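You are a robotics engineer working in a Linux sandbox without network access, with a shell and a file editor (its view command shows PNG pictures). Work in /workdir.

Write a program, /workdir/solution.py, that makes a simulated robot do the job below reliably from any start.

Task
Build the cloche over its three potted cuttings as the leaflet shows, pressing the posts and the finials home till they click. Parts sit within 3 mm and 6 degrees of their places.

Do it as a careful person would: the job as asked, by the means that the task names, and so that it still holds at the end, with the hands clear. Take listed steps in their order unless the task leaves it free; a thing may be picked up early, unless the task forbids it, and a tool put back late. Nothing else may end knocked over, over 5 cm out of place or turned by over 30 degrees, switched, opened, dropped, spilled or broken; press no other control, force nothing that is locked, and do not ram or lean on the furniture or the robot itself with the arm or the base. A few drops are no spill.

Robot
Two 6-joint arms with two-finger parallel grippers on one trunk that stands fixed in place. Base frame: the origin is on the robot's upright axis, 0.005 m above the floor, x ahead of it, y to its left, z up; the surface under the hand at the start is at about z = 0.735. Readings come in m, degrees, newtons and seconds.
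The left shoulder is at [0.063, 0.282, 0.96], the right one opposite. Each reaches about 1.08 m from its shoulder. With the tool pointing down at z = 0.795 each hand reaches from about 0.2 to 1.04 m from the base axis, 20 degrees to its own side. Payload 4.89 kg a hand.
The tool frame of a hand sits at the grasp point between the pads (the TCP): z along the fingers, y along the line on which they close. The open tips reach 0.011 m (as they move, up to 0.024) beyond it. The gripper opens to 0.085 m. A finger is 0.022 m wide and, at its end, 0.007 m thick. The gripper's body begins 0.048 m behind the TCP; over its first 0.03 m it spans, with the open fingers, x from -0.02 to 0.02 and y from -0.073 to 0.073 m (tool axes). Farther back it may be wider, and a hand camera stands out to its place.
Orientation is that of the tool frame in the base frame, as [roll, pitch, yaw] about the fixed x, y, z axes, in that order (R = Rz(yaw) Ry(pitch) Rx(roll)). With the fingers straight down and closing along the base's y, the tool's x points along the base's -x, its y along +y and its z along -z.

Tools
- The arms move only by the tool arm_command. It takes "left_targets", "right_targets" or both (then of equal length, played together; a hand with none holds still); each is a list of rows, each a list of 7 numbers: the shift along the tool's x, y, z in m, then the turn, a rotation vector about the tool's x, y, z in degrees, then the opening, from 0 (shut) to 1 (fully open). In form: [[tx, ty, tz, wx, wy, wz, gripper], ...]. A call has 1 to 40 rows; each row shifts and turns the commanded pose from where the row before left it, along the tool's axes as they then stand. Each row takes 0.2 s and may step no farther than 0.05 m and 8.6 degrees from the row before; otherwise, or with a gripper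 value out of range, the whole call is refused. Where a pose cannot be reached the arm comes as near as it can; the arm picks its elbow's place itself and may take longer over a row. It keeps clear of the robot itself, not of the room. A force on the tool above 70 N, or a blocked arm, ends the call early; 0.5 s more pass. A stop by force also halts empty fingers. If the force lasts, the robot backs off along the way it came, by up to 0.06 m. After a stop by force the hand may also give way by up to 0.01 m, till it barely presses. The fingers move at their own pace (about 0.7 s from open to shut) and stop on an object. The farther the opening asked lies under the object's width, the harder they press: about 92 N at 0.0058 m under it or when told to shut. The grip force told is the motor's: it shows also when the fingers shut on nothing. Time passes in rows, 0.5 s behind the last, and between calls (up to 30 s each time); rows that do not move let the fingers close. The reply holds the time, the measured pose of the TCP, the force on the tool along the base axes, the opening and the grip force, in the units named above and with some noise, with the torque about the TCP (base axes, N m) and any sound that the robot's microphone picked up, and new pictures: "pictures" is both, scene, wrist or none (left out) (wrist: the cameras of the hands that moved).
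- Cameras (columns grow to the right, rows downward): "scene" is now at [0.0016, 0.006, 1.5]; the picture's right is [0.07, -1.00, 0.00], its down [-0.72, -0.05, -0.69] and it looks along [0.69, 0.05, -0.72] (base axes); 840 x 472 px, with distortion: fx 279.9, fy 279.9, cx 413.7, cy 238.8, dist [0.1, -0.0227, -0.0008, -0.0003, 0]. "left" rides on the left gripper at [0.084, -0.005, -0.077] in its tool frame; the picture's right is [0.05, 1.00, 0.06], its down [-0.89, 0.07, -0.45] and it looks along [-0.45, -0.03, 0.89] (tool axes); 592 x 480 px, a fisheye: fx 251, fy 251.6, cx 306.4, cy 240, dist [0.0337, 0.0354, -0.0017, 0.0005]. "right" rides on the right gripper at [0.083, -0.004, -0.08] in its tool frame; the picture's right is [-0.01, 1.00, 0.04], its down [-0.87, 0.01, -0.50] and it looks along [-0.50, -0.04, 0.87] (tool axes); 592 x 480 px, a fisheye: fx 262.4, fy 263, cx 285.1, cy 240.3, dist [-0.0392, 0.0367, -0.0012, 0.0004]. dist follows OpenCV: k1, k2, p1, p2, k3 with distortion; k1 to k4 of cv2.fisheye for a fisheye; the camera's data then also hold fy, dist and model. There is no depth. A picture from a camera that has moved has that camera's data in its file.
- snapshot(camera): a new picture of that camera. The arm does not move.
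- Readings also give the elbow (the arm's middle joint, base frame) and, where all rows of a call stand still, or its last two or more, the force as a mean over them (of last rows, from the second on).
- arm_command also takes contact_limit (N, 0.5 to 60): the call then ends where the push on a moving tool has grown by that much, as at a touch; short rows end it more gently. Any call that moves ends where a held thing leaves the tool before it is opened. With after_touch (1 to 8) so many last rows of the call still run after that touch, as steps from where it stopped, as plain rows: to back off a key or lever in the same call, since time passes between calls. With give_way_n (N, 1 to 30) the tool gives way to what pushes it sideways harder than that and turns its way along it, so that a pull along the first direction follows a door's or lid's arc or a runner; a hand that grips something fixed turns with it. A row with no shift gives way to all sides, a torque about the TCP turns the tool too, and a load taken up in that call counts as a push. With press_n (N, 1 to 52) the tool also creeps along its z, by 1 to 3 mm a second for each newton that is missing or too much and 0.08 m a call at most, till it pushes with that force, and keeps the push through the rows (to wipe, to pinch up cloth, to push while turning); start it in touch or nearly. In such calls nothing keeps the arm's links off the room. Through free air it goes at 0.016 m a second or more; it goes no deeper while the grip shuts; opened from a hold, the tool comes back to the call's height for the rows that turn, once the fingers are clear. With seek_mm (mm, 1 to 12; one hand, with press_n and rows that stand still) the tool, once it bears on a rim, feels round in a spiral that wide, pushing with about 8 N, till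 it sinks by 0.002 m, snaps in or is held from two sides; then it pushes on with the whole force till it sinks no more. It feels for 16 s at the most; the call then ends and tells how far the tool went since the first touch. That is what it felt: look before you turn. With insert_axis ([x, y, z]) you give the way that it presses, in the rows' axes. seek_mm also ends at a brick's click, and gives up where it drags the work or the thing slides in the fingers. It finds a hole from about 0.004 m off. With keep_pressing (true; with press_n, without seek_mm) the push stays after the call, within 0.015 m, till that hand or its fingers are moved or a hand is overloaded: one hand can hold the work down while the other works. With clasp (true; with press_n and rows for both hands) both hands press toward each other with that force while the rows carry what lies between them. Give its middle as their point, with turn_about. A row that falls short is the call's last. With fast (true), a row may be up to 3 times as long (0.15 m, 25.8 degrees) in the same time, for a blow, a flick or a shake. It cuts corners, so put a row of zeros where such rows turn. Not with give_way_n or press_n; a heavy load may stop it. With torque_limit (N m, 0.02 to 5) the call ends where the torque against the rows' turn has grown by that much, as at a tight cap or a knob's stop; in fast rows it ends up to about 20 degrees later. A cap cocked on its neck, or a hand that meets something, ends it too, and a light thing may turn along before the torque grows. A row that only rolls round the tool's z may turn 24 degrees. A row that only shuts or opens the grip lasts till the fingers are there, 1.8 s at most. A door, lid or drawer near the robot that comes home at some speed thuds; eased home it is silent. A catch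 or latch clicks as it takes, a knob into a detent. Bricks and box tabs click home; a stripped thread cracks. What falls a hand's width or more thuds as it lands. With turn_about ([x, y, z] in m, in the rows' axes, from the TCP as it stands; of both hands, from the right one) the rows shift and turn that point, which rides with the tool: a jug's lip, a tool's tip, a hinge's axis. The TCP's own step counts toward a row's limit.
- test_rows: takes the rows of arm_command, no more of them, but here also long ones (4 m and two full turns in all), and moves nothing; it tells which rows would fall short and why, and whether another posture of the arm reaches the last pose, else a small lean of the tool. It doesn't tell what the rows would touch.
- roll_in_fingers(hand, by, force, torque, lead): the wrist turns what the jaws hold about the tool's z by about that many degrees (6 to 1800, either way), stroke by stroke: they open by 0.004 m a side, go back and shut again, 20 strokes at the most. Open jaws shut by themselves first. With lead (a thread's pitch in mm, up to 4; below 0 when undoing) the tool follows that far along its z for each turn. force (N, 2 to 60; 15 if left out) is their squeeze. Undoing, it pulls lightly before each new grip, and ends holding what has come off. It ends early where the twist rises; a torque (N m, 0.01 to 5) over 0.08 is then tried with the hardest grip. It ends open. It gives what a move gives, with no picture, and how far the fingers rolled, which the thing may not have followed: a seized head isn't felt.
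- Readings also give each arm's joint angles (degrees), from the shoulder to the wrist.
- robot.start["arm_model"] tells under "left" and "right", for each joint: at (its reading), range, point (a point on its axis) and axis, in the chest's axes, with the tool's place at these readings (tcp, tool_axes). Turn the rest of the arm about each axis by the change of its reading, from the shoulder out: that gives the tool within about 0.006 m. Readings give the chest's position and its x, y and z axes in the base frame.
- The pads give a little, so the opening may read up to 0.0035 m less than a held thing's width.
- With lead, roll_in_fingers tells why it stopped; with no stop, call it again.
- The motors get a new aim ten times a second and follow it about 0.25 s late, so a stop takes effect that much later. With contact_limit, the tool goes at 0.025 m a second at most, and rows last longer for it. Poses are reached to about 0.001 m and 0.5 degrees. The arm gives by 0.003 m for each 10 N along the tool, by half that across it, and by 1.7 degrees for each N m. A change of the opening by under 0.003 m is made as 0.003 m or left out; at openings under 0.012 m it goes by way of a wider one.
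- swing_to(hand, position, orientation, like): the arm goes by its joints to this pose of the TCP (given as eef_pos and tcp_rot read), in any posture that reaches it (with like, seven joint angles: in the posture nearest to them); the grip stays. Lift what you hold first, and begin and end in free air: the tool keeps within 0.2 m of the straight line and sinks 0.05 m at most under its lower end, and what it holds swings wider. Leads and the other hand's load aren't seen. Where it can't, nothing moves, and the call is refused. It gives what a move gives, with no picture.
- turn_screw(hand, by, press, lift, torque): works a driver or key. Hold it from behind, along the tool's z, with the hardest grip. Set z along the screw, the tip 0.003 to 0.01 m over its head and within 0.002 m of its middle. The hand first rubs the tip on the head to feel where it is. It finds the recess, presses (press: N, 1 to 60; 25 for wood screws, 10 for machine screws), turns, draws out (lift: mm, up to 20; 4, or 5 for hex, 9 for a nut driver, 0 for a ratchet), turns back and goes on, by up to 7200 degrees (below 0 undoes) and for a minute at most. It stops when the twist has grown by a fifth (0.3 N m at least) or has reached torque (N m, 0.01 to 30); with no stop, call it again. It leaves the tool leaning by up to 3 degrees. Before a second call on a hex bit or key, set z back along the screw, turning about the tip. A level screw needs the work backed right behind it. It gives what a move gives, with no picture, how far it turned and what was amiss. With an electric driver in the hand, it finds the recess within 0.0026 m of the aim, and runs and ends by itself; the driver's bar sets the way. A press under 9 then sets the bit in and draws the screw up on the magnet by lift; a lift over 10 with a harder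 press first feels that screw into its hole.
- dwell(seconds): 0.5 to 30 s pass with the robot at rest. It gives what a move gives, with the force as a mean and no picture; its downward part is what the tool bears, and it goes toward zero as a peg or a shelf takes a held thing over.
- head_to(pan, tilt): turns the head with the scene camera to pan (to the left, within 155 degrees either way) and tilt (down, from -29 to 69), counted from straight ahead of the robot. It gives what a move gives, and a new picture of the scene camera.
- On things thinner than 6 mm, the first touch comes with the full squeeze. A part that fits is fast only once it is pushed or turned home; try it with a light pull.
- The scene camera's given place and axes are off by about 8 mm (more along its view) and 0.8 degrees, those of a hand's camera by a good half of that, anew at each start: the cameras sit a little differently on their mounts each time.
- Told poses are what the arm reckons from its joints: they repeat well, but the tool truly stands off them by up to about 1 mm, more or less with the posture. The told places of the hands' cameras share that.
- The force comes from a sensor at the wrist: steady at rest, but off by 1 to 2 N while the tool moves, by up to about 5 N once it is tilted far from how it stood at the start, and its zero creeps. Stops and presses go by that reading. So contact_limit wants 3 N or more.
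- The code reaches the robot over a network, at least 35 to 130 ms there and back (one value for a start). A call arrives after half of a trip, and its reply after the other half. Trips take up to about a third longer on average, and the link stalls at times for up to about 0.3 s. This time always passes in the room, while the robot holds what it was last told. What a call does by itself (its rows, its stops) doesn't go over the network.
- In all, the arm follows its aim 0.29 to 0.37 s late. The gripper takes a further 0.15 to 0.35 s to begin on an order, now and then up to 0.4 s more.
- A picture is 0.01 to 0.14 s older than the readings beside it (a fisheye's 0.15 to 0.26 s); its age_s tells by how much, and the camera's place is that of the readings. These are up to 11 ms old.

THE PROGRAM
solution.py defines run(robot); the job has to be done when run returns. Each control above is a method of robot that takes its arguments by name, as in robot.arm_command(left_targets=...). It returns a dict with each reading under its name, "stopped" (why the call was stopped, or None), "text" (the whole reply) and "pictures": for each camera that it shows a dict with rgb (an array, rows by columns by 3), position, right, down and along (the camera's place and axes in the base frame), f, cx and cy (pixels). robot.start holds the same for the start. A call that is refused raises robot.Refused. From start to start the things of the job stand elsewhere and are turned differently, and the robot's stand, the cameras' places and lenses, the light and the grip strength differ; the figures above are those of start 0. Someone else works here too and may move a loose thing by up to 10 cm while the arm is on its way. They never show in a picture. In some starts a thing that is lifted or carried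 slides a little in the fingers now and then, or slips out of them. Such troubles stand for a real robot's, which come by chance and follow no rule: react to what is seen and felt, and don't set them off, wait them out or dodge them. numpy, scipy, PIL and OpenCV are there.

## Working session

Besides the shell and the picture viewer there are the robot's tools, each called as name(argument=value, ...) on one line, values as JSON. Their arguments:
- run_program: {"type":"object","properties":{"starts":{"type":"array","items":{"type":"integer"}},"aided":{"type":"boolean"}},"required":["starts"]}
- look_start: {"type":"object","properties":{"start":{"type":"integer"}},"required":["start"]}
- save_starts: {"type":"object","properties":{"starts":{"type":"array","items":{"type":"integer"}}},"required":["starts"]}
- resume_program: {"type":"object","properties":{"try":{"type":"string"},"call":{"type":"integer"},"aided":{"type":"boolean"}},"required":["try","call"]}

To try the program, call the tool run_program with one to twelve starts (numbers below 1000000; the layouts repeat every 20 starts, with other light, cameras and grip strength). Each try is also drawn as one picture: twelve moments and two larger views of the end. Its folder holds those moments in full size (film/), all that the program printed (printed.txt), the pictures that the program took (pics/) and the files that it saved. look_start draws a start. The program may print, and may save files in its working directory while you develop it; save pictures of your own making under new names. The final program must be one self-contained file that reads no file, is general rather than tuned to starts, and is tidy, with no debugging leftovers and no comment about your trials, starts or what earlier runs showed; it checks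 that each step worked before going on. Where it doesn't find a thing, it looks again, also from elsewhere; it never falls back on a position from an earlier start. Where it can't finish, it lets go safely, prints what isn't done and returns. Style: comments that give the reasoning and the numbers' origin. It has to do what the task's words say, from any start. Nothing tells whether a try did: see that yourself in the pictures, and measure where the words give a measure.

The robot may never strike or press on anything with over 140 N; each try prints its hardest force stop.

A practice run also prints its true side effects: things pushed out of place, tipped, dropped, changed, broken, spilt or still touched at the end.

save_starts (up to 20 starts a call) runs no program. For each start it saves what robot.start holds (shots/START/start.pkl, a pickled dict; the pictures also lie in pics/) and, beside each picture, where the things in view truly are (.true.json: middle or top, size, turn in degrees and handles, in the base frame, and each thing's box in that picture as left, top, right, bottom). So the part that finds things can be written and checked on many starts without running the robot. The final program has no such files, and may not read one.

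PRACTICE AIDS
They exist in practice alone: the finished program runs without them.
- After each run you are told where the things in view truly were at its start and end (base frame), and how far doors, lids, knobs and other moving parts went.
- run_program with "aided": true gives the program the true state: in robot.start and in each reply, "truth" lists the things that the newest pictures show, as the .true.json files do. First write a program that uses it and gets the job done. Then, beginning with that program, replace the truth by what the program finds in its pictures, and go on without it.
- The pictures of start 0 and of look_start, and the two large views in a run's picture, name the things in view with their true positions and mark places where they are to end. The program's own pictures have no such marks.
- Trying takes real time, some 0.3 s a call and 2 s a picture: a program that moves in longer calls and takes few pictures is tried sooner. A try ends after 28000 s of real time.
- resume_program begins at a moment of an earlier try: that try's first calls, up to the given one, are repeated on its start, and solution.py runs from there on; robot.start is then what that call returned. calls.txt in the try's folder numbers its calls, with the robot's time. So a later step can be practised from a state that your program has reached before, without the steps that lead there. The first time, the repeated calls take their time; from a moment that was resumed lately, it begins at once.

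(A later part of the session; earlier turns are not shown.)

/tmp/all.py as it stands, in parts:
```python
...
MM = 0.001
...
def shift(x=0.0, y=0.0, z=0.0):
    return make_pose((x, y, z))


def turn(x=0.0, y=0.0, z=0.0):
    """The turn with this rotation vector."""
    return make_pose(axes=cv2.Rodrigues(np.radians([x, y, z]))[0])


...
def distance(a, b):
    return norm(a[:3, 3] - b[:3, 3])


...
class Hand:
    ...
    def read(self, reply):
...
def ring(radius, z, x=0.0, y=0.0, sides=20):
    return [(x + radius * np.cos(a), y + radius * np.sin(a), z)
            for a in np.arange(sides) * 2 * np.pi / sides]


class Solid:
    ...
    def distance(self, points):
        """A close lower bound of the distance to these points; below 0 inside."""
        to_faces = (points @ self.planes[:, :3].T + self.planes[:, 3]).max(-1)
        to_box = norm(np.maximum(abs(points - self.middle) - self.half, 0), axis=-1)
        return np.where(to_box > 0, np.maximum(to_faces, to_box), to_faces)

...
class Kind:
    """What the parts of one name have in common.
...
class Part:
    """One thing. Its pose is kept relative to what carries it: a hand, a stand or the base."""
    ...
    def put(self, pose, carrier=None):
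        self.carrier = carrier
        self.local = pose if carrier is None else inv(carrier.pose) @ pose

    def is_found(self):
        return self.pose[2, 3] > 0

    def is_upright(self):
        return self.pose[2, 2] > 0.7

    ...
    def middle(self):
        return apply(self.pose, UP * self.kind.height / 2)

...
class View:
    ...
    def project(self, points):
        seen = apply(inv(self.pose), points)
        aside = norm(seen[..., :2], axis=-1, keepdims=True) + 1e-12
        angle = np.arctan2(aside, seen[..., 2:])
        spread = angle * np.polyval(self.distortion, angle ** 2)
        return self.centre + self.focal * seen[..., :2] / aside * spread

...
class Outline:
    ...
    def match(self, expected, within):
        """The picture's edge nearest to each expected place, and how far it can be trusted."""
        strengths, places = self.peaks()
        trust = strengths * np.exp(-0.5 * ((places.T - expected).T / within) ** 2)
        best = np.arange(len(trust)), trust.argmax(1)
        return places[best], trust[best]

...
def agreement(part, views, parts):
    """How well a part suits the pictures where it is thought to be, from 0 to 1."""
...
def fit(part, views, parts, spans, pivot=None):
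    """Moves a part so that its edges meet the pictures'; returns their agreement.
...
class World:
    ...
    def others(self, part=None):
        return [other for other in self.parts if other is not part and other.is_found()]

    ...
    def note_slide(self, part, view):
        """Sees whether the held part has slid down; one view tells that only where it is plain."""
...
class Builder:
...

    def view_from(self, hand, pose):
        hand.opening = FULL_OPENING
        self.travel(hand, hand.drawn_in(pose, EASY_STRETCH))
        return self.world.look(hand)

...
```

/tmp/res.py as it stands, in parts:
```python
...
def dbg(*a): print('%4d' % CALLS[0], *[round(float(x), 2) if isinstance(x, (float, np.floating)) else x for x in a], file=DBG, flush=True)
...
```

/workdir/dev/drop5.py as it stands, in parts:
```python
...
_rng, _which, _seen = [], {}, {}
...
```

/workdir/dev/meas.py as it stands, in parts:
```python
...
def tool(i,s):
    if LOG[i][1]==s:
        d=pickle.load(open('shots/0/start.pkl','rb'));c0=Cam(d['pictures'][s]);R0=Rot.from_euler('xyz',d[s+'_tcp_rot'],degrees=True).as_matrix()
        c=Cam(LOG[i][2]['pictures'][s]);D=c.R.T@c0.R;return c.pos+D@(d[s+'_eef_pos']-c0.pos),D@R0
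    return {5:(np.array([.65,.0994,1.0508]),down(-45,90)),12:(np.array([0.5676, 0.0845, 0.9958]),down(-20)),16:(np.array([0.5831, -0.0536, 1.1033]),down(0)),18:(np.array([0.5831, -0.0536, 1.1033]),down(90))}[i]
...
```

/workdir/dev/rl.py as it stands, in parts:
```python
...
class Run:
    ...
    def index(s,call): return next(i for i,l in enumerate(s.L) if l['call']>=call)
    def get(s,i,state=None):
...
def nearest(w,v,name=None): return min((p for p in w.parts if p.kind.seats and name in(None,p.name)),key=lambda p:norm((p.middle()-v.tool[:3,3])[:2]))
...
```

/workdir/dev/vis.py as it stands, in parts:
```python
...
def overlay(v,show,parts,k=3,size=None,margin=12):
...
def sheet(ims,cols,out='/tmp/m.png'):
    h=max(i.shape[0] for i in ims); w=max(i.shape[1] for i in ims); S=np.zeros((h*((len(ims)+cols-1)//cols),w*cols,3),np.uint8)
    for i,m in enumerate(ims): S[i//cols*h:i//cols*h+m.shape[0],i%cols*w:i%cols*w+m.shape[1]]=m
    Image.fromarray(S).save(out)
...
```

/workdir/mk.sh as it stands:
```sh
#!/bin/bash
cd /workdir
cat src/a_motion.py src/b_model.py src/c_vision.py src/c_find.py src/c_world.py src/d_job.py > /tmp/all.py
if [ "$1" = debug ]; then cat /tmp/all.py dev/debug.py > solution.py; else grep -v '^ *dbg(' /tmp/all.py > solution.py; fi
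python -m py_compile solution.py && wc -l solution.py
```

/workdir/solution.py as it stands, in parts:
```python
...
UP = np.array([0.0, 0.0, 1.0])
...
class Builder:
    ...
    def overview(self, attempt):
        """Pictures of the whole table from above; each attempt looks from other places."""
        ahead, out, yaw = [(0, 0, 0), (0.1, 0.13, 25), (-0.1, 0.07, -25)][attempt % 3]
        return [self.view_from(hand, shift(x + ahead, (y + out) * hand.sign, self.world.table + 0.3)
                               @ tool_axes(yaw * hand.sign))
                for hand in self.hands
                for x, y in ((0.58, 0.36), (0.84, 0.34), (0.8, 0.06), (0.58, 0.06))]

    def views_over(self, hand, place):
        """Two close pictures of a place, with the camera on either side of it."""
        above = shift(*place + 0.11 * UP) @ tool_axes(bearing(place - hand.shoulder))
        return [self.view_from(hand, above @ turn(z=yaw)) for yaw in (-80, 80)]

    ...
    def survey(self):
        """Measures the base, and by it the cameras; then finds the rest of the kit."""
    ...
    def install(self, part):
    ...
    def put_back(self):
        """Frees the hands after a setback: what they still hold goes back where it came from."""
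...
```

View /tmp/m.png

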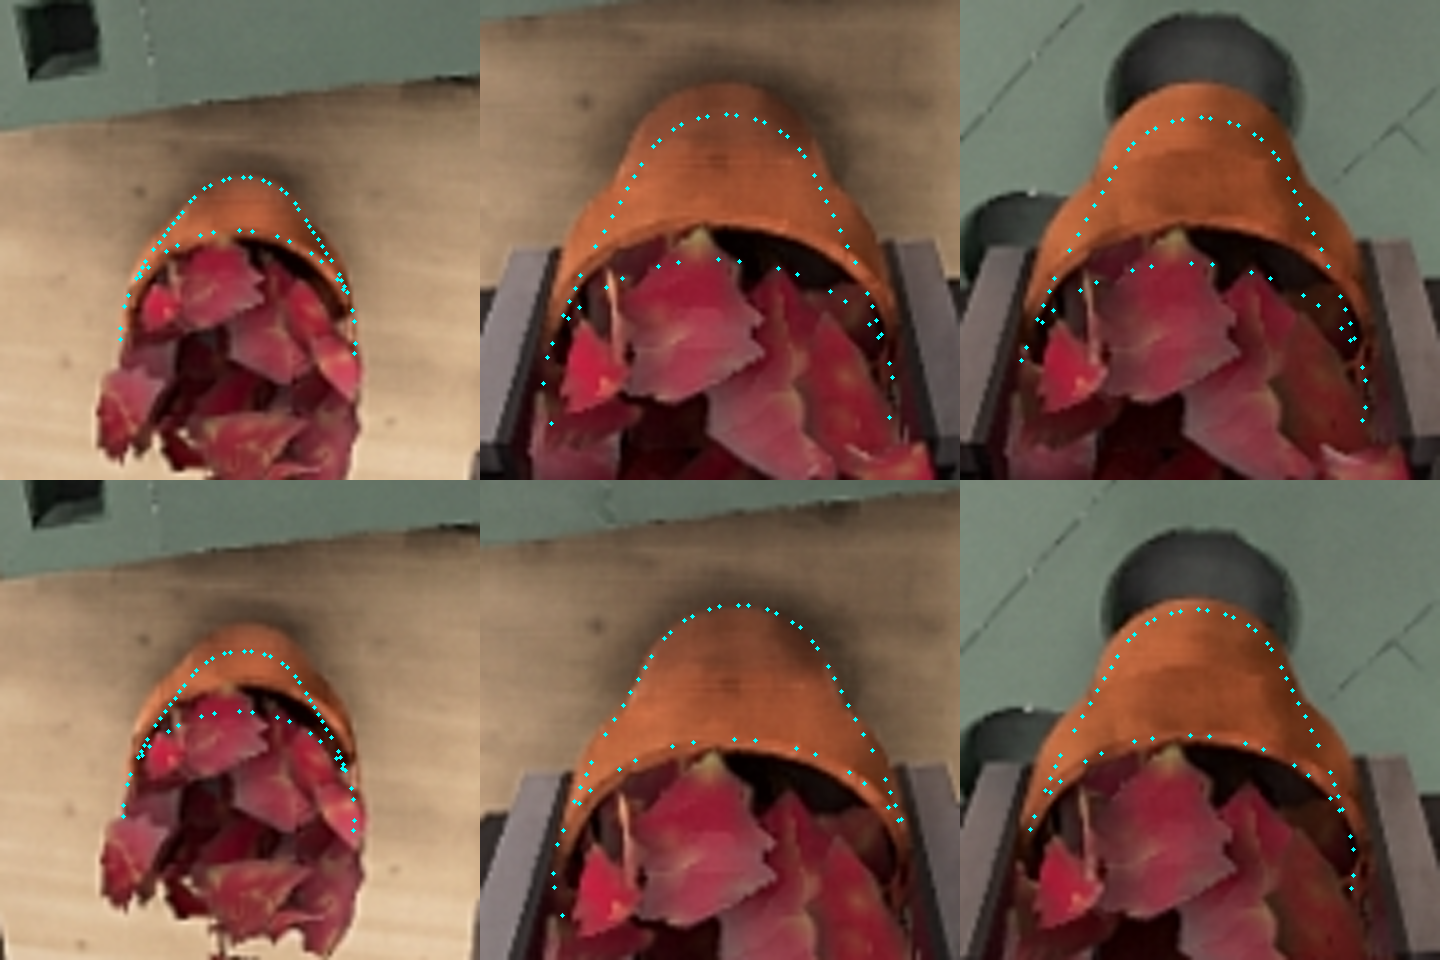

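```bash
cd /workdir && cat > dev/t_pickerr.py <<'E'
import glob,re,numpy as np,collections
S=collections.defaultdict(list)
for f in sorted(glob.glob('/workdir/runs/0[1-9]*_start*/dbg.txt')):
    if int(f.split('/')[3][:3])<19: continue
    L=open(f).read().splitlines()
    for a,b in zip(L,L[1:]):
        m=re.match(r'\s*(\d+) locate (.*) True (\S+) moved \[(.*?)\] err \[(.*?)\] yaw (\S+) tilt (\d+)',a)
        if m and ' grip ' in b:
            S[m[2]].append((np.linalg.norm(np.array(m[5].split(),float)[:2]),np.linalg.norm(np.array(m[4].split(),float)),float(m[3]),f.split('/')[3],m[1],m[7]))
for k,v in S.items():
    v.sort(reverse=True); a=np.array([x[:3] for x in v])
    print(k,len(v),'err med/95',np.percentile(a[:,0],[50,95]).round(1),'agree min/5/50',np.percentile(a[:,2],[0,5,50]).round(2)); print('   ',[(round(float(x[0]),1),round(float(x[1]),1))+x[2:] for x in v[:4]])
E
python dev/t_pickerr.py; grep -h "SLIDE" runs/0[23]*_start*/dbg.txt runs/019*/dbg.txt | cut -c1-110
```

```text
pot 165 err med/95 [0.9 2. ] agree min/5/50 [0.44 0.48 0.57]
    [(5.1, 5.8, 0.45, '037_start222', '64', '0'), (2.5, 0.6, 0.61, '025_start25', '64', '0'), (2.2, 1.2, 0.53, '021_start62', '84', '0'), (2.1, 0.9, 0.58, '036_start206', '45', '0')]
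post 257 err med/95 [0.7 1.6] agree min/5/50 [0.54 0.62 0.71]
    [(2.3, 0.8, 0.69, '024_start40', '45', '0'), (2.1, 0.4, 0.76, '025_start25', '278', '90'), (2.1, 1.3, 0.72, '025_start25', '130', '0'), (2.1, 1.1, 0.74, '028_start46', '158', '0')]
short pane 84 err med/95 [0.7 1.5] agree min/5/50 [0.48 0.61 0.74]
    [(1.6, 0.5, 0.78, '028_start50', '235', '0'), (1.6, 0.5, 0.75, '028_start50', '214', '0'), (1.6, 0.4, 0.7, '037_start220', '229', '0'), (1.5, 2.5, 0.75, '019_start57', '195', '0')]
long pane 87 err med/95 [0.7 1.9] agree min/5/50 [0.48 0.59 0.73]
    [(5.1, 0.9, 0.73, '036_start208', '332', '5'), (4.5, 1.5, 0.68, '021_start62', '319', '5'), (3.6, 0.2, 0.55, '034_start159', '322', '5'), (2.7, 0.2, 0.59, '034_start159', '278', '4')]
frame 38 err med/95 [0.6 1.2] agree min/5/50 [0.47 0.65 0.76]
    [(1.3, 0.4, 0.8, '037_start231', '322', '0'), (1.2, 0.6, 0.72, '037_start220', '298', '0'), (1.2, 0.5, 0.47, '032_start156', '305', '0'), (1.1, 1.2, 0.76, '019_start55', '311', '0')]
roof 39 err med/95 [0.8 1.2] agree min/5/50 [0.63 0.64 0.68]
    [(1.4, 1.0, 0.68, '028_start41', '342', '0'), (1.2, 1.0, 0.69, '037_start220', '358', '0'), (1.2, 0.9, 0.67, '019_start40', '314', '0'), (1.2, 1.0, 0.7, '021_start68', '337', '0')]
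finial 185 err med/95 [0.8 1.5] agree min/5/50 [0.51 0.66 0.83]
    [(10.9, 0.4, 0.66, '019_start53', '499', '90'), (4.8, 0.8, 0.6, '019_start53', '157', '90'), (2.3, 6.4, 0.8, '021_start66', '361', '90'), (2.2, 1.6, 0.88, '021_start23', '420', '90')]
 111 SLIDE post 0.69 [ -0.   -0.  -17.2] err [-0.5 -0.   0.2] yaw 0.0 tilt 0
 377 SLIDE roof 0.55 [ 0.   0.  -3.8] err [ 0.7 -1.2  1.1] yaw -0.5 tilt 0
 326 SLIDE post 0.54 [ -0.    0.  -21.1] err [-0.5  0.2  0.5] yaw 0.6 tilt 1
 348 SLIDE roof 0.59 [  0.    0.  -11.3] err [0.8 1.  0.6] yaw 0.5 tilt 0
 293 SLIDE long pane 0.62 [ -0.   0. -11.] err [-0.3 -0.4  4.6] yaw -0.4 tilt 0 BIG
 215 SLIDE short pane 0.56 [ 0.  0. -4.] err [ 1.1 -0.7  1.6] yaw 0.4 tilt 0
  71 SLIDE pot 0.19 [ 0.  -0.  -8.6] err [-4.5  2.8  9.5] yaw -8.9 tilt 1 BIG
 271 SLIDE long pane 0.28 [ 0.  0. -8.] err [-0.3 -0.9  2.1] yaw -0.3 tilt 0
 334 SLIDE frame 0.32 [ 0.  -0.  -9.2] err [-0.4 -0.3 -2.8] yaw -0.3 tilt 3
 473 SLIDE finial 0.77 [-0.  -0.  -9.4] err [-0.3 -0.3  0.8] yaw -3.2 tilt 2
 180 SLIDE post 0.65 [-0.  -0.  -3.2] err [-0.1  0.   0.4] yaw 0.0 tilt 0
 234 SLIDE short pane 0.53 [-0.   0.  -4.9] err [ 0.5 -0.1 -1.7] yaw -0.3 tilt 1
 290 SLIDE long pane 0.55 [ 0.   0.  -3.9] err [ 0.4 -1.3 -3.5] yaw -0.1 tilt 2 BIG
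 229 SLIDE post 0.65 [  0.   -0.  -10.9] err [-0.3 -0.   1.3] yaw -0.4 tilt 0
```

```bash
cd /workdir && awk 'NR>=425 && NR<=449' runs/037_start221/calls.txt | tr '\n' ';'; grep -h "touch roof\|touch frame" runs/0[23]*/dbg.txt | awk '{printf "%s ",$NF}'
```

```text
425 842.1 s arm_command;426 846.9 s arm_command;427 847.0 s snapshot;428 848.4 s arm_command;429 850.8 s arm_command;430 851.8 s arm_command;431 853.1 s arm_command;432 854.5 s arm_command;433 855.8 s arm_command;434 857.2 s arm_command;435 858.6 s arm_command;436 860.0 s arm_command;437 861.5 s arm_command;438 862.9 s arm_command;439 864.3 s arm_command;440 865.8 s arm_command;441 867.1 s arm_command;442 868.5 s arm_command;443 870.5 s arm_command;444 871.4 s arm_command;445 872.8 s arm_command;446 874.1 s arm_command;447 875.9 s arm_command;448 876.0 s snapshot;449 884.9 s arm_command;0.45 -0.1 0.7 0.03 0.41 3.48 0.44 -0.66 1.24 0.65 3.36 3.37 3.27 0.36 0.18 -1.37 1.22 1.25 0.84 0.15 1.03 0.56 1.0 6.91 0.41 0.71 0.38 0.83 0.38 1.14 0.19 1.04 5.76 0.07 0.4 -0.3 6.17 -0.22 0.1 -0.1 0.34 6.05 6.45 6.45 5.85 -0.08 0.09 0.88 -4.49 -0.2 -0.06 0.16 -0.1 0.05 0.0 -0.14 
```

```bash
cd /workdir && cat > dev/drop6.py <<'E'

def _build(b):
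    b.survey(); w = b.world
    for p in [p for p in w.parts if p.name == 'pot']:
        _seen.clear(); _which['pot'] = 1
        try: b.install(p)
        except Setback: pass
        b.put_back(); V = b.overview(0)
        T = {tuple(np.round(t['centre'], 2)): t for v in V for t in v.truth if 'pot' in t['name']}
    for t in T.values():
        dbg('FALLEN', np.array(t['centre']) * 1e3, 'z', (np.array(t['foot_top_z']) - w.table) * 1e3, 'tilt', t['tilt'])
        if t['centre'][2] > 0.7: b.views_over(b.hands[t['centre'][1] < 0], np.array(t['centre']) + 0.06 * UP)
Builder.build = _build
E
./mk.sh debug && (echo "DROPS, ROWS = ('pot',), [0, 1, 2, 2, 3, 4, 5, 7]"; cat dev/drop5.py dev/drop6.py) >> solution.py && python -m py_compile solution.py
```

```text
1857 solution.py
```

run_program(starts=[240,242,243,247,254], aided=true)

```text
start 240: the program ran to its end; ended at 308 s after 152 calls; force stops 0; side effects: none; picture: runs/038_start240/film.png
truly, at the start (base frame, m): cloche base middle [0.727, 0.09, 0.747], turned -74.0 degrees; potted coleus cutting middle [0.866, 0.036, 0.776], turned -39.0 degrees; potted coleus cutting middle [0.569, 0.085, 0.776], turned -111.0 degrees; potted coleus cutting middle [0.865, -0.049, 0.776], turned -126.0 degrees; short acrylic pane middle [0.693, 0.383, 0.793], turned 55.0 degrees; short acrylic pane middle [0.72, 0.364, 0.793], turned 55.0 degrees; long acrylic pane middle [0.748, 0.345, 0.793], turned 55.0 degrees; long acrylic pane middle [0.775, 0.326, 0.793], turned 55.0 degrees; cloche top frame middle [0.685, -0.192, 0.742], turned -68.0 degrees; cloche roof middle [0.952, -0.165, 0.773], turned -172.0 degrees; grooved post middle [0.602, 0.443, 0.806], turned 163.0 degrees; grooved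 post middle [0.596, 0.396, 0.806], turned 167.0 degrees; grooved post middle [0.589, 0.35, 0.806], turned -126.0 degrees; grooved post middle [0.582, 0.304, 0.806], turned 105.0 degrees; brass finial middle [0.557, -0.197, 0.742], turned -154.0 degrees; brass finial middle [0.777, -0.431, 0.742], turned -10.0 degrees
truly, at the end (base frame, m): cloche base middle [0.727, 0.09, 0.747], turned -74.0 degrees; potted coleus cutting middle [0.852, 0.014, 0.755], turned -19.0 degrees; potted coleus cutting middle [0.6, 0.16, 0.754], turned 8.0 degrees; potted coleus cutting middle [0.869, -0.051, 0.776], turned -125.0 degrees; short acrylic pane middle [0.693, 0.383, 0.793], turned 55.0 degrees; short acrylic pane middle [0.72, 0.364, 0.793], turned 55.0 degrees; long acrylic pane middle [0.748, 0.345, 0.793], turned 55.0 degrees; long acrylic pane middle [0.775, 0.326, 0.793], turned 55.0 degrees; cloche top frame middle [0.685, -0.192, 0.742], turned -68.0 degrees; cloche roof middle [0.952, -0.165, 0.773], turned -172.0 degrees; grooved post middle [0.602, 0.443, 0.806], turned 163.0 degrees; grooved post middle [0.596, 0.396, 0.806], turned 167.0 degrees; grooved post middle [0.589, 0.35, 0.806], turned -126.0 degrees; grooved post middle [0.582, 0.304, 0.806], turned 105.0 degrees; brass finial middle [0.557, -0.197, 0.742], turned -154.0 degrees; brass finial middle [0.777, -0.431, 0.742], turned -10.0 degrees
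Not built in: pot, pot, pot, post, post, post, post, short pane, short pane, long pane, long pane, frame, roof, finial, finial.

start 242: the program ran to its end; ended at 286 s after 147 calls; force stops 0; side effects: cl pot broken; cl pot was dropped, not set down; picture: runs/038_start242/film.png
truly, at the start (base frame, m): cloche base middle [0.69, 0.075, 0.746], turned -70.0 degrees; potted coleus cutting middle [0.527, 0.167, 0.777], turned 39.0 degrees; potted coleus cutting middle [0.815, 0.054, 0.777], turned -98.0 degrees; potted coleus cutting middle [0.517, 0.091, 0.777], turned -38.0 degrees; short acrylic pane middle [0.667, 0.284, 0.794], turned 109.0 degrees; short acrylic pane middle [0.7, 0.296, 0.794], turned 109.0 degrees; long acrylic pane middle [0.733, 0.307, 0.794], turned 109.0 degrees; long acrylic pane middle [0.766, 0.318, 0.794], turned 109.0 degrees; cloche top frame middle [0.643, -0.184, 0.74], turned -81.0 degrees; cloche roof middle [0.84, -0.139, 0.773], turned -95.0 degrees; grooved post middle [0.509, 0.387, 0.807], turned 41.0 degrees; grooved post middle [0.51, 0.339, 0.807], turned -1.0 degrees; grooved post middle [0.512, 0.29, 0.807], turned -85.0 degrees; grooved post middle [0.513, 0.242, 0.807], turned -47.0 degrees; brass finial middle [0.784, -0.329, 0.741], turned -61.0 degrees; brass finial middle [0.633, -0.393, 0.741], turned 85.0 degrees
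truly, at the end (base frame, m): cloche base middle [0.69, 0.075, 0.746], turned -70.0 degrees; potted coleus cutting middle [0.521, 0.173, 0.777], turned 39.0 degrees; potted coleus cutting middle [0.934, 0.048, 0.754], turned -84.0 degrees; potted coleus cutting middle [-0.981, -15.753, -60.038], turned -109.0 degrees; short acrylic pane middle [0.667, 0.284, 0.794], turned 109.0 degrees; short acrylic pane middle [0.7, 0.296, 0.794], turned 109.0 degrees; long acrylic pane middle [0.733, 0.307, 0.794], turned 109.0 degrees; long acrylic pane middle [0.766, 0.318, 0.794], turned 109.0 degrees; cloche top frame middle [0.643, -0.184, 0.74], turned -81.0 degrees; cloche roof middle [0.84, -0.139, 0.773], turned -95.0 degrees; grooved post middle [0.509, 0.387, 0.807], turned 41.0 degrees; grooved post middle [0.51, 0.339, 0.807], turned -1.0 degrees; grooved post middle [0.512, 0.29, 0.807], turned -85.0 degrees; grooved post middle [0.513, 0.242, 0.807], turned -47.0 degrees; brass finial middle [0.784, -0.329, 0.741], turned -61.0 degrees; brass finial middle [0.633, -0.393, 0.741], turned 85.0 degrees
Not built in: pot, pot, pot, post, post, post, post, short pane, short pane, long pane, long pane, frame, roof, finial, finial.

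start 243: the program ran to its end; ended at 294 s after 152 calls; force stops 0; side effects: none; picture: runs/038_start243/film.png
truly, at the start (base frame, m): cloche base middle [0.702, 0.116, 0.749], turned -87.0 degrees; potted coleus cutting middle [0.513, 0.02, 0.779], turned -155.0 degrees; potted coleus cutting middle [0.485, 0.122, 0.779], turned -5.0 degrees; potted coleus cutting middle [0.491, -0.345, 0.779], turned 63.0 degrees; short acrylic pane middle [0.562, 0.32, 0.797], turned 118.0 degrees; short acrylic pane middle [0.593, 0.337, 0.797], turned 118.0 degrees; long acrylic pane middle [0.624, 0.354, 0.797], turned 118.0 degrees; long acrylic pane middle [0.655, 0.371, 0.797], turned 118.0 degrees; cloche top frame middle [0.535, -0.168, 0.743], turned -92.0 degrees; cloche roof middle [0.706, -0.212, 0.776], turned -106.0 degrees; grooved post middle [0.419, 0.384, 0.81], turned -47.0 degrees; grooved post middle [0.429, 0.336, 0.81], turned -134.0 degrees; grooved post middle [0.439, 0.288, 0.81], turned 82.0 degrees; grooved post middle [0.449, 0.24, 0.81], turned -116.0 degrees; brass finial middle [0.437, -0.21, 0.744], turned -108.0 degrees; brass finial middle [0.587, -0.323, 0.744], turned -16.0 degrees
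truly, at the end (base frame, m): cloche base middle [0.702, 0.116, 0.749], turned -87.0 degrees; potted coleus cutting middle [0.619, -0.049, 0.756], turned -112.0 degrees; potted coleus cutting middle [0.505, 0.197, 0.756], turned -17.0 degrees; potted coleus cutting middle [0.59, -0.376, 0.756], turned 77.0 degrees; short acrylic pane middle [0.562, 0.32, 0.797], turned 118.0 degrees; short acrylic pane middle [0.593, 0.337, 0.797], turned 118.0 degrees; long acrylic pane middle [0.624, 0.354, 0.797], turned 118.0 degrees; long acrylic pane middle [0.655, 0.371, 0.797], turned 118.0 degrees; cloche top frame middle [0.535, -0.168, 0.743], turned -92.0 degrees; cloche roof middle [0.706, -0.212, 0.776], turned -106.0 degrees; grooved post middle [0.419, 0.384, 0.81], turned -47.0 degrees; grooved post middle [0.429, 0.336, 0.81], turned -134.0 degrees; grooved post middle [0.439, 0.288, 0.81], turned 82.0 degrees; grooved post middle [0.449, 0.24, 0.81], turned -116.0 degrees; brass finial middle [0.437, -0.21, 0.744], turned -108.0 degrees; brass finial middle [0.587, -0.323, 0.744], turned -16.0 degrees
Not built in: pot, pot, pot, post, post, post, post, short pane, short pane, long pane, long pane, frame, roof, finial, finial.

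start 247: the program ran to its end; ended at 330 s after 153 calls; force stops 0; side effects: none; picture: runs/038_start247/film.png
truly, at the start (base frame, m): cloche base middle [0.661, -0.076, 0.747], turned -99.0 degrees; potted coleus cutting middle [0.798, 0.094, 0.778], turned 125.0 degrees; potted coleus cutting middle [0.487, -0.081, 0.778], turned 114.0 degrees; potted coleus cutting middle [0.622, 0.104, 0.778], turned 10.0 degrees; short acrylic pane middle [0.666, 0.199, 0.795], turned 71.0 degrees; short acrylic pane middle [0.699, 0.187, 0.795], turned 71.0 degrees; long acrylic pane middle [0.733, 0.176, 0.795], turned 71.0 degrees; long acrylic pane middle [0.766, 0.165, 0.795], turned 71.0 degrees; cloche top frame middle [0.56, -0.332, 0.742], turned -84.0 degrees; cloche roof middle [0.733, -0.341, 0.774], turned -87.0 degrees; grooved post middle [0.555, 0.169, 0.809], turned 172.0 degrees; grooved post middle [0.548, 0.121, 0.809], turned -53.0 degrees; grooved post middle [0.541, 0.072, 0.809], turned 93.0 degrees; grooved post middle [0.535, 0.024, 0.809], turned -86.0 degrees; brass finial middle [0.478, -0.518, 0.743], turned -128.0 degrees; brass finial middle [0.601, -0.49, 0.743], turned -3.0 degrees
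truly, at the end (base frame, m): cloche base middle [0.661, -0.076, 0.747], turned -99.0 degrees; potted coleus cutting middle [0.773, 0.065, 0.755], turned 153.0 degrees; potted coleus cutting middle [0.524, -0.026, 0.755], turned -107.0 degrees; potted coleus cutting middle [0.671, 0.098, 0.755], turned -45.0 degrees; short acrylic pane middle [0.666, 0.199, 0.795], turned 71.0 degrees; short acrylic pane middle [0.699, 0.187, 0.795], turned 71.0 degrees; long acrylic pane middle [0.733, 0.176, 0.795], turned 71.0 degrees; long acrylic pane middle [0.766, 0.165, 0.795], turned 71.0 degrees; cloche top frame middle [0.56, -0.332, 0.742], turned -84.0 degrees; cloche roof middle [0.733, -0.341, 0.774], turned -87.0 degrees; grooved post middle [0.555, 0.169, 0.809], turned 172.0 degrees; grooved post middle [0.548, 0.121, 0.809], turned -53.0 degrees; grooved post middle [0.541, 0.072, 0.809], turned 93.0 degrees; grooved post middle [0.534, 0.024, 0.809], turned -86.0 degrees; brass finial middle [0.478, -0.518, 0.743], turned -128.0 degrees; brass finial middle [0.601, -0.49, 0.743], turned -3.0 degrees
Not built in: pot, pot, pot, post, post, post, post, short pane, short pane, long pane, long pane, frame, roof, finial, finial.

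start 254: the program ran to its end; ended at 301 s after 147 calls; force stops 0; side effects: cl pot broken; picture: runs/038_start254/film.png
truly, at the start (base frame, m): cloche base middle [0.802, 0.027, 0.747], turned -113.0 degrees; potted coleus cutting middle [0.635, 0.127, 0.776], turned -11.0 degrees; potted coleus cutting middle [0.96, 0.076, 0.776], turned -22.0 degrees; potted coleus cutting middle [0.63, 0.007, 0.776], turned -125.0 degrees; short acrylic pane middle [0.753, 0.337, 0.793], turned 66.0 degrees; short acrylic pane middle [0.784, 0.323, 0.793], turned 66.0 degrees; long acrylic pane middle [0.815, 0.309, 0.793], turned 66.0 degrees; long acrylic pane middle [0.845, 0.296, 0.793], turned 66.0 degrees; cloche top frame middle [0.671, -0.266, 0.741], turned -80.0 degrees; cloche roof middle [0.894, -0.201, 0.773], turned 153.0 degrees; grooved post middle [0.618, 0.354, 0.806], turned 81.0 degrees; grooved post middle [0.618, 0.307, 0.806], turned 178.0 degrees; grooved post middle [0.619, 0.261, 0.806], turned 18.0 degrees; grooved post middle [0.62, 0.214, 0.806], turned 7.0 degrees; brass finial middle [0.64, -0.095, 0.742], turned 139.0 degrees; brass finial middle [0.851, -0.341, 0.742], turned -109.0 degrees
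truly, at the end (base frame, m): cloche base middle [0.802, 0.027, 0.747], turned -113.0 degrees; potted coleus cutting middle [0.673, 0.046, 0.754], turned 167.0 degrees; potted coleus cutting middle [0.907, 0.184, 0.754], turned 34.0 degrees; potted coleus cutting middle [-2.443, -15.537, -59.983], turned 103.0 degrees; short acrylic pane middle [0.753, 0.337, 0.793], turned 66.0 degrees; short acrylic pane middle [0.784, 0.323, 0.793], turned 66.0 degrees; long acrylic pane middle [0.815, 0.309, 0.793], turned 66.0 degrees; long acrylic pane middle [0.845, 0.296, 0.793], turned 66.0 degrees; cloche top frame middle [0.671, -0.266, 0.741], turned -80.0 degrees; cloche roof middle [0.894, -0.201, 0.773], turned 153.0 degrees; grooved post middle [0.618, 0.354, 0.806], turned 81.0 degrees; grooved post middle [0.618, 0.307, 0.806], turned 178.0 degrees; grooved post middle [0.619, 0.261, 0.806], turned 18.0 degrees; grooved post middle [0.62, 0.214, 0.806], turned 7.0 degrees; brass finial middle [0.64, -0.095, 0.742], turned 139.0 degrees; brass finial middle [0.851, -0.341, 0.742], turned -109.0 degrees
Not built in: pot, pot, pot, post, post, post, post, short pane, short pane, long pane, long pane, frame, roof, finial, finial.
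```

```bash
cd /workdir && cp final_v3.py solution.py; for d in runs/038_*; do echo == $d; grep -h "DROP\|FALLEN" $d/dbg.txt | cut -c1-100; done
```

```text
== runs/038_start240
  51 DROP pot row 5 [622.1  74.3 956.7] from [569.4  87.  734.2]
  82 DROP pot row 4 [829.   50.2 954.7] from [865.8  37.6 734.2]
 112 DROP pot row 0 [853.5 -53.3 875.7] from [863.6 -47.4 734.2]
 135 FALLEN [852.  14. 755.] z [-6.2 46.8] tilt 90
 140 FALLEN [600. 160. 754.] z [-8.2 47.8] tilt 90
 144 FALLEN [869. -51. 776.] z [ 0.8 83.8] tilt 0
== runs/038_start242
  51 DROP pot row 1 [515.5  91.3 957.6] from [515.3  91.1 733.3]
  82 DROP pot row 0 [526.2 166.5 958. ] from [526.3 166.6 733.3]
 113 DROP pot row 5 [786.3  47.5 955.8] from [814.8  54.4 733.3]
 135 FALLEN [521. 173. 777.] z [-0.3 86.7] tilt 0
 140 FALLEN [934.  48. 754.] z [-9.3 50.7] tilt 89
 144 FALLEN [  -981. -15753. -60038.] z [-60821.3 -60721.3] tilt 137
== runs/038_start243
  51 DROP pot row 3 [546.4  37.6 960.4] from [511.7  21.  735.8]
  81 DROP pot row 2 [ 507.6 -305.5  959.6] from [ 490.6 -343.1  735.8]
 113 DROP pot row 1 [485.9 120.9 962.4] from [485.5 120.8 735.8]
 135 FALLEN [619. -49. 756.] z [-3.8 44.2] tilt 90
 139 FALLEN [505. 197. 756.] z [-8.8 49.2] tilt 89
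 144 FALLEN [ 590. -376.  756.] z [-2.8 44.2] tilt 90
== runs/038_start247
  51 DROP pot row 3 [508.7 -87.5 959.3] from [487.1 -82.2 734.2]
  82 DROP pot row 0 [798.1  93.5 958.8] from [797.8  93.6 734.2]
 113 DROP pot row 1 [621.8 102.8 960.5] from [622.2 103.  734.2]
 135 FALLEN [773.  65. 755.] z [-8.2 49.8] tilt 90
 140 FALLEN [524. -26. 755.] z [-7.2 48.8] tilt 90
 145 FALLEN [671.  98. 755.] z [-7.2 48.8] tilt 90
== runs/038_start254
  51 DROP pot row 7 [732.1 -10.6 956.7] from [630.1   6.1 733.8]
  82 DROP pot row 1 [635.1 126.5 955.8] from [634.9 126.4 733.8]
 113 DROP pot row 3 [954.7  79.2 955.6] from [960.5  76.3 733.8]
 135 FALLEN [673.  46. 754.] z [-7.8 48.2] tilt 90
 140 FALLEN [907. 184. 754.] z [-1.8 43.2] tilt 89
 144 FALLEN [ -2443. -15537. -59983.] z [-60759.8 -60672.8] tilt 58
```

```bash
cd /workdir && export OMP_NUM_THREADS=1 && cat > dev/t_pot.py <<'E'
exec(open('/workdir/dev/rl.py').read())
ims=[]
for d in ('038_start243','038_start247','038_start254'):
    r=Run(d)
    for i,l in enumerate(r.L):
        if i>=len(r.L)-4:
            w,v=r.get(i); t=min([t for t in v.truth if 'pot' in t['name']],key=lambda t:norm((t['centre']-v.tool[:3,3])[:2]))
            c=v.project(np.array(t['centre'])).astype(int)
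            ims.append(cv2.resize(v.rgb.astype(np.uint8)[c[1]-55:c[1]+55,c[0]-55:c[0]+55],None,fx=3.4,fy=3.4,interpolation=cv2.INTER_CUBIC))
print(t)
sheet(ims,4)
E
python dev/t_pot.py
```

```text
{'name': 'potted coleus cutting', 'centre': [0.907, 0.184, 0.754], 'size': [0.04, 0.04, 0.083], 'yaw': 34.0, 'tilt': 89, 'foot_top_z': [0.732, 0.777]}
```

View /tmp/m.png

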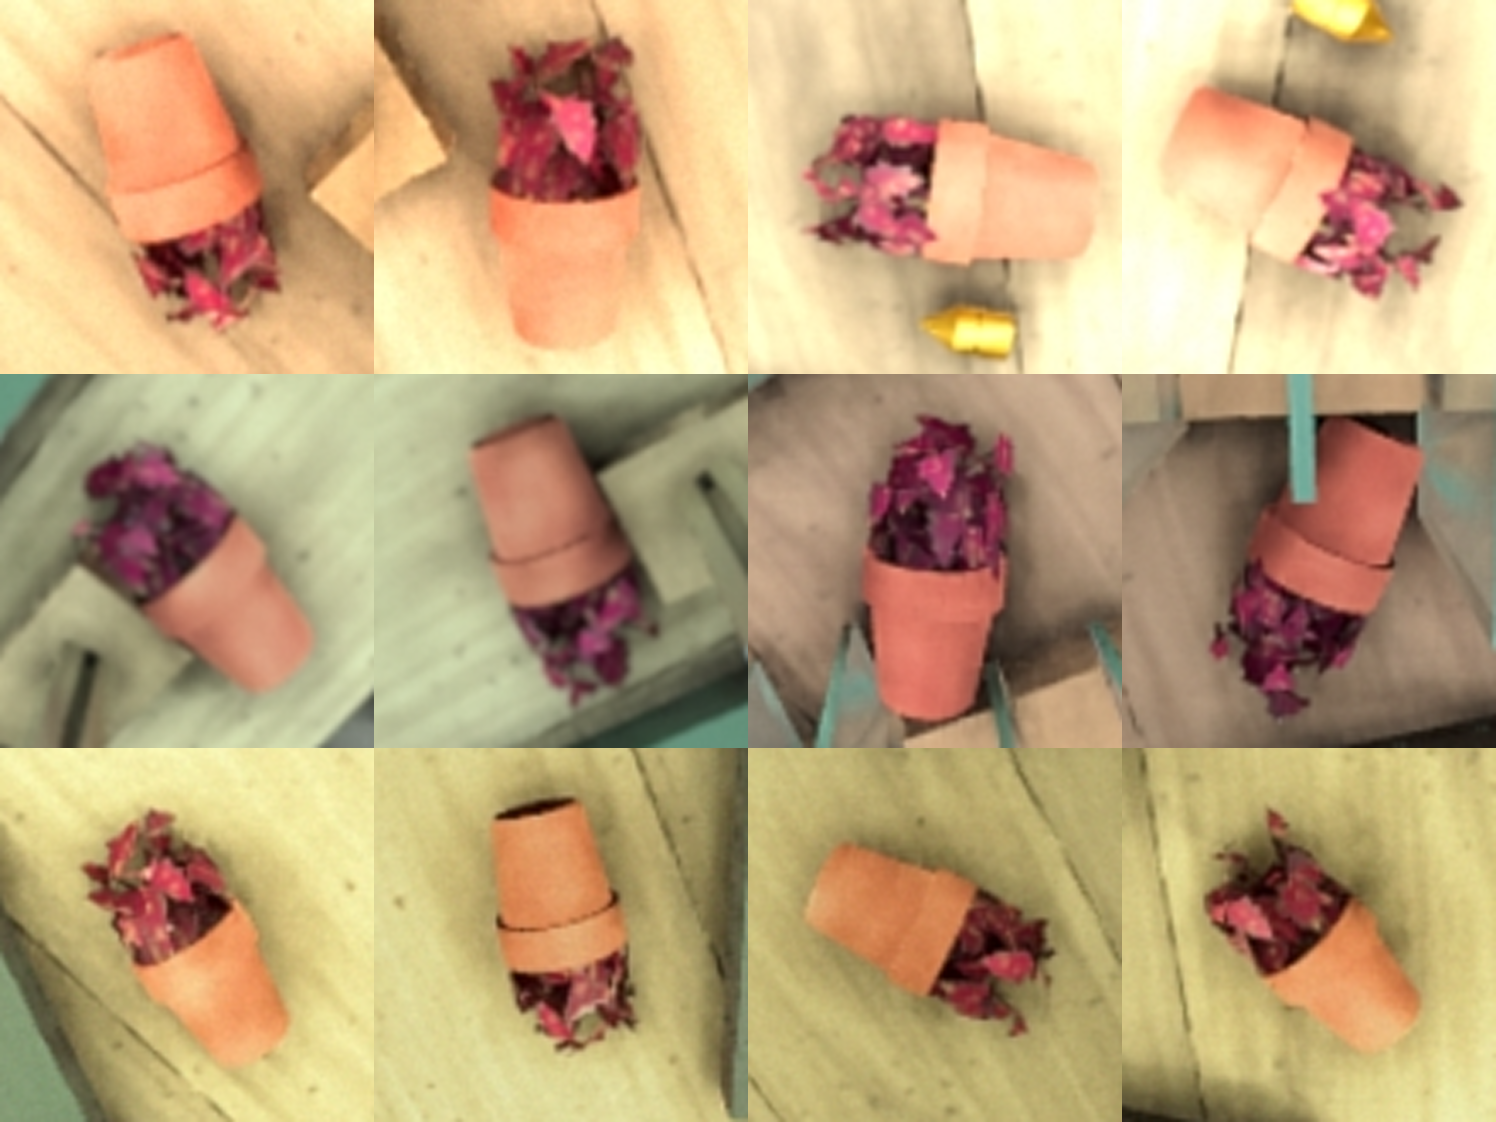

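```bash
cd /workdir && export OMP_NUM_THREADS=1 && cat > dev/t_pot2.py <<'E'
exec(open('/workdir/dev/rl.py').read())
_ks=kit_solids; X=np.array([13.7,17.6,35.5,20,20.2,46.8]); 
def kit_solids():
    k=_ks(); r0,r1,z1,r2,r3,z3=X
    k['pot']={'clay':[ring(r0,0)+ring(r1,z1),ring(r2,z1)+ring(r3,z3)],'leaf':[(ring(17,z3)+ring(19,70)+ring(12,85))[::2]]}; return k
def kind(s): return Kind('pot',s,turns=24,width=40.2)
cases=[]
for d in sorted(glob.glob('runs/038_*')):
    r=Run(d); I=[i for i,l in enumerate(r.L)][-6:]
    for i in I[::2]:
        (w,v),(_,v2)=r.get(i),r.get(i+1)
        if distance(v.tool,v2.tool)>0.03: continue
        t=min([t for t in v.truth if 'pot' in t['name']],key=lambda t:norm((t['centre']-v.tool[:3,3])[:2])); k=kind(w.scale); best=(0,None)
        for pose in ([shift(*t['centre'][:2],w.table)@turn(z=y)@k.lying for y in range(0,360,30)] if t['tilt']>45 else [shift(*t['centre'][:2],w.table)]):
            p=Part(k,pose); best=max(best,(fit(p,[v,v2],[p],(6,6,0,0,0,16)),p),key=lambda b:b[0])
        print(d[-3:],round(best[0],2),(best[1].middle()-t['centre'])*1e3); cases.append((w.scale,best[1],[v,v2]))
for d in sorted(glob.glob('runs/037_*')):
    r=Run(d); i=r.index(45); w,v=r.get(i); p=Part(kind(w.scale),nearest(w,v,'pot').pose); fit(p,[v],[p],(2,2,0,0,0,0)); cases.append((w.scale,p,[v]))
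    w,v=r.get(i+1); p=Part(kind(w.scale),nearest(w,v,'pot').pose); fit(p,[v],[p],(2,2,0,0,0,0)); cases.append((w.scale,p,[v]))
def score():
    s=[]
    for sc,p,V in cases:
        q=Part(kind(sc),p.pose); s.append(fit(q,V,[q],(1.5,1.5,.5,0,0,2*(not q.is_upright()))))
    return np.mean(s)
search=lambda s,sl:np.zeros(sl.shape[1])
best=score(); print(best)
for step in (.6,.3,.3,.15):
    for j in range(6):
        for sg in (1,-1):
            while True:
                X[j]+=sg*step; s=score()
                if s>best+1e-3: best=s
                else: X[j]-=sg*step; break
    print(X,best,flush=True)
E
timeout 570 python dev/t_pot2.py
```

```text
240 0.56 [ 0.42  0.35 -1.03]
240 0.5 [ 0.33  0.17 -0.03]
240 0.65 [-0.77  0.36 -0.04]
242 0.54 [-0.35 -0.41 -0.47]
242 0.53 [ 0.31 -0.14 -0.25]
243 0.5 [-0.83 -0.81  0.42]
243 0.42 [-0.32 -3.38  0.42]
243 0.48 [-1.59 -0.25  0.42]
247 0.56 [-0.37 -0.7  -0.27]
247 0.55 [-0.33  0.22 -0.27]
247 0.44 [ 3.4   2.06 -0.27]
254 0.58 [ 0.38  0.1  -0.54]
254 0.55 [-0.24 -0.65 -0.54]
0.522334451678758
[13.7 18.8 32.5 20.  20.2 46.2] 0.6159795982278036
[13.7 18.8 32.5 20.  20.2 46.2] 0.6159795982278036
[13.7 18.8 32.5 20.  20.2 46.2] 0.6159795982278036
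[13.7  18.8  32.5  20.15 20.35 46.2 ] 0.6182232713357785
```

```bash
cd /workdir && export OMP_NUM_THREADS=1 && python - <<'E'
s=open('dev/t_pot2.py').read().replace('13.7,17.6,35.5,20,20.2,46.8','13.7,18.4,32.5,20.15,20.3,46.2').replace("print(d[-3:],round(best[0],2),(best[1].middle()-t['centre'])*1e3); ","")
exec(s[:s.index('best=score()')])
for j,vals in ((1,(17.6,18,18.4,18.8,19.2)),(0,(13.3,13.7,14.1,14.5,15)),(2,(31.7,32.5,33.3,34)),(5,(45.6,46.2,46.8))):
    sc=[]
    for x in vals: X[j]=x; sc.append(score())
    X[j]=vals[np.argmax(sc)]; print(j,vals,np.round(sc,3).tolist())
ims=[]
for sc,p,V in cases[5:21:2]+cases[14:21:2]:
    q=Part(kind(sc),p.pose); fit(q,V,[q],(1.5,1.5,.5,0,0,2*(not q.is_upright()))); ims.append(overlay(V[0],[q],[q],size=330))
sheet(ims,4)
E
```

```text
1 (17.6, 18, 18.4, 18.8, 19.2) [0.627, 0.637, 0.641, 0.64, 0.635]
0 (13.3, 13.7, 14.1, 14.5, 15) [0.614, 0.641, 0.629, 0.584, 0.525]
2 (31.7, 32.5, 33.3, 34) [0.628, 0.641, 0.621, 0.592]
5 (45.6, 46.2, 46.8) [0.63, 0.641, 0.617]
```

View /tmp/m.png

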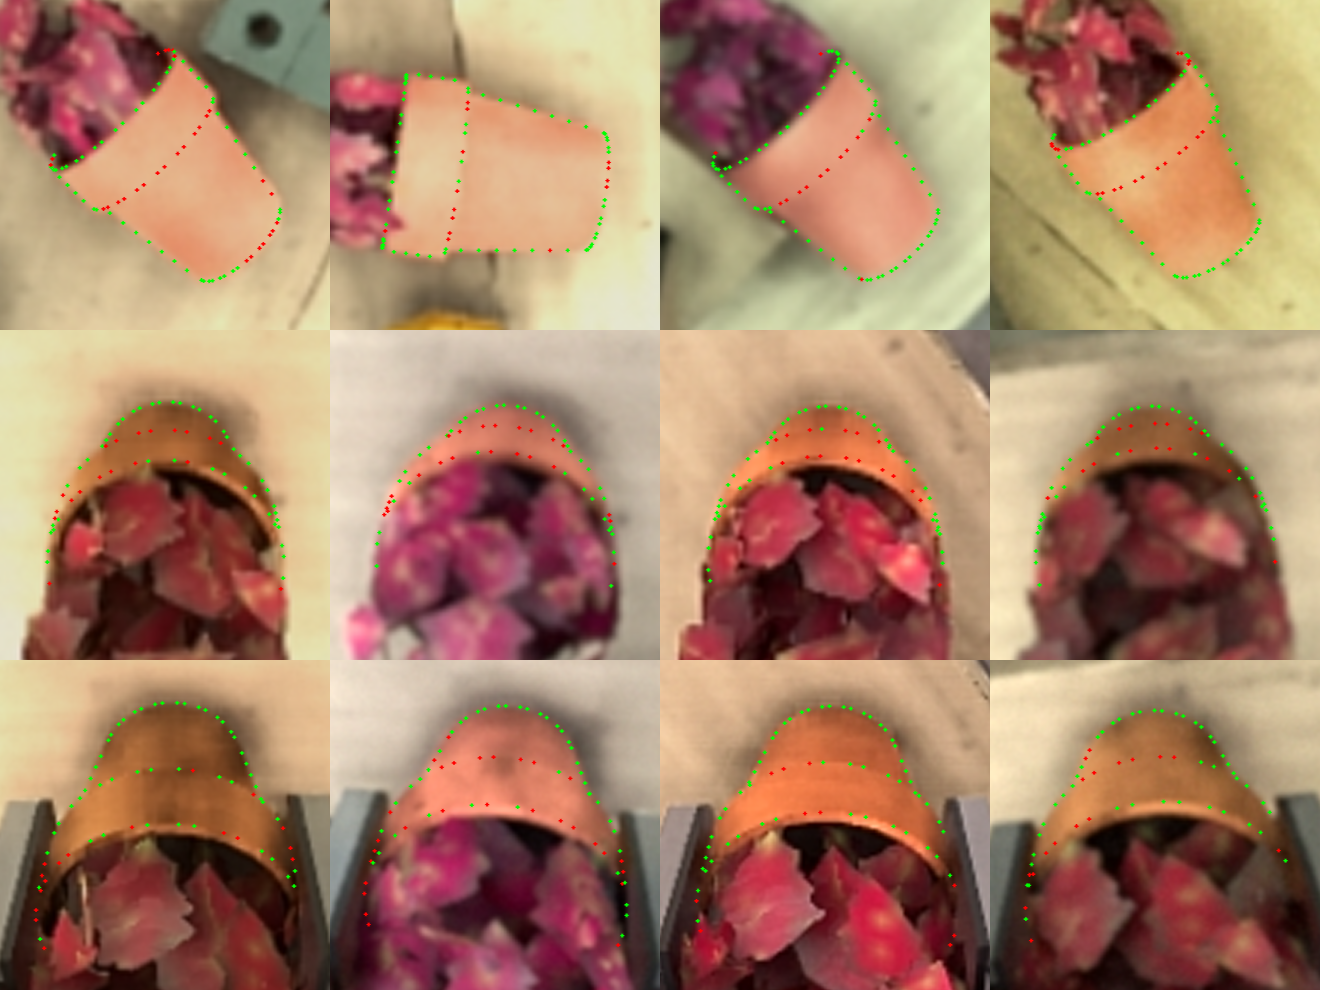

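```bash
cd /workdir && export OMP_NUM_THREADS=1 && cat > dev/t_pot3.py <<'E'
exec(open('/workdir/dev/rl.py').read())
_ks,_km=kit_solids,kit_markings; M=[0]
def kit_solids():
    k=_ks()
    if M[0] in(1,2): k['pot']={'clay':[ring(13.7,0)+ring(18.4,32.5),ring(20.15,32.5)+ring(20.3,46.2)],'leaf':[(ring(17,46.2)+ring(19,70)+ring(12,85))[::2]]}
    return k
def kit_markings(): return dict(_km(),pot=[ring(18.3,46.2)]) if M[0]==2 else _km()
R={m:{t:[] for t in('pick','shows','set_in','over')} for m in range(3)}
for f in sorted(glob.glob('runs/0[23]*/log.pkl')):
    r=Run(f.split('/')[1])
    if len(r.L)<35 or r.L[0]['tag']!='view_from' or f[5:8]=='038' or not r.L[0]['truth']: continue
    for m in range(3):
        M[0]=m; r.kits={}; rng=np.random.default_rng(0)
        w,_=r.get(21); V=[r.get(i,21)[1] for i in range(8)]; w,_=r.get(20)
        for p in w.parts:
            if p.name=='pot' and p.is_found(): near=sorted(V,key=lambda v:distance(v.tool,p.pose))[:4]; b=p.pose; R[m]['over'].append((fit(p,near,w.others(),(9,9,0,0,0,0)),distance(b,p.pose)*1e3))
        for i,l in enumerate(r.L[:36]):
            if l['tag'] not in('pick','set_in','install'): continue
            w,v=r.get(i); p=nearest(w,v)
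            if p.name!='pot': continue
            t=min([t for t in v.truth if 'pot' in t['name']],key=lambda t:norm(t['centre']-p.middle()))
            if norm((t['centre']-p.middle())[:2])>.003: continue
            if l['tag']=='pick':
                for k in range(3):
                    p.put(shift(*t['centre'][:2]+rng.uniform(-4,4,2)*MM,p.pose[2,3])); a=fit(p,[v],w.others(),(7,7,0,0,0,0)); R[m]['pick'].append((a,norm((t['centre']-p.middle())[:2])*1e3))
            elif l['tag']=='set_in': b=p.pose; w.note_slide(p,v); R[m]['set_in'].append((agreement(p,[v],w.others()),distance(b,p.pose)*1e3))
            else: R[m]['shows'].append((fit(p,[v],w.others(),(2.5,2.5,2.5,0,0,0)),0))
for t in R[0]:
    for m in R: a=np.array(R[m][t]); print(t,m,len(a),'agree',np.percentile(a[:,0],[0,2,10,50]),'err',np.percentile(a[:,1],[50,90,98,100]),(a[:,1]>3).sum())
E
timeout 575 python dev/t_pot3.py
```

```text
pick 0 417 agree [0.4  0.46 0.49 0.57] err [ 0.9   1.82  2.19 11.55] 1
pick 1 417 agree [0.47 0.51 0.56 0.62] err [0.89 1.64 1.94 7.41] 2
pick 2 417 agree [0.47 0.49 0.53 0.59] err [0.88 1.64 2.04 2.25] 0
shows 0 132 agree [0.44 0.47 0.49 0.55] err [0. 0. 0. 0.] 0
shows 1 132 agree [0.43 0.48 0.53 0.59] err [0. 0. 0. 0.] 0
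shows 2 132 agree [0.41 0.46 0.51 0.59] err [0. 0. 0. 0.] 0
set_in 0 133 agree [0.22 0.26 0.34 0.44] err [0. 0. 0. 0.] 0
set_in 1 133 agree [0.16 0.24 0.31 0.44] err [0. 0. 0. 0.] 0
set_in 2 133 agree [0.23 0.26 0.32 0.45] err [0. 0. 0. 0.] 0
over 0 171 agree [0.1  0.22 0.63 0.73] err [0.   0.06 3.44 9.33] 6
over 1 171 agree [0.11 0.2  0.58 0.66] err [0.16 0.37 3.72 9.38] 6
over 2 171 agree [0.11 0.2  0.55 0.62] err [0.3  0.57 5.84 9.31] 5
```

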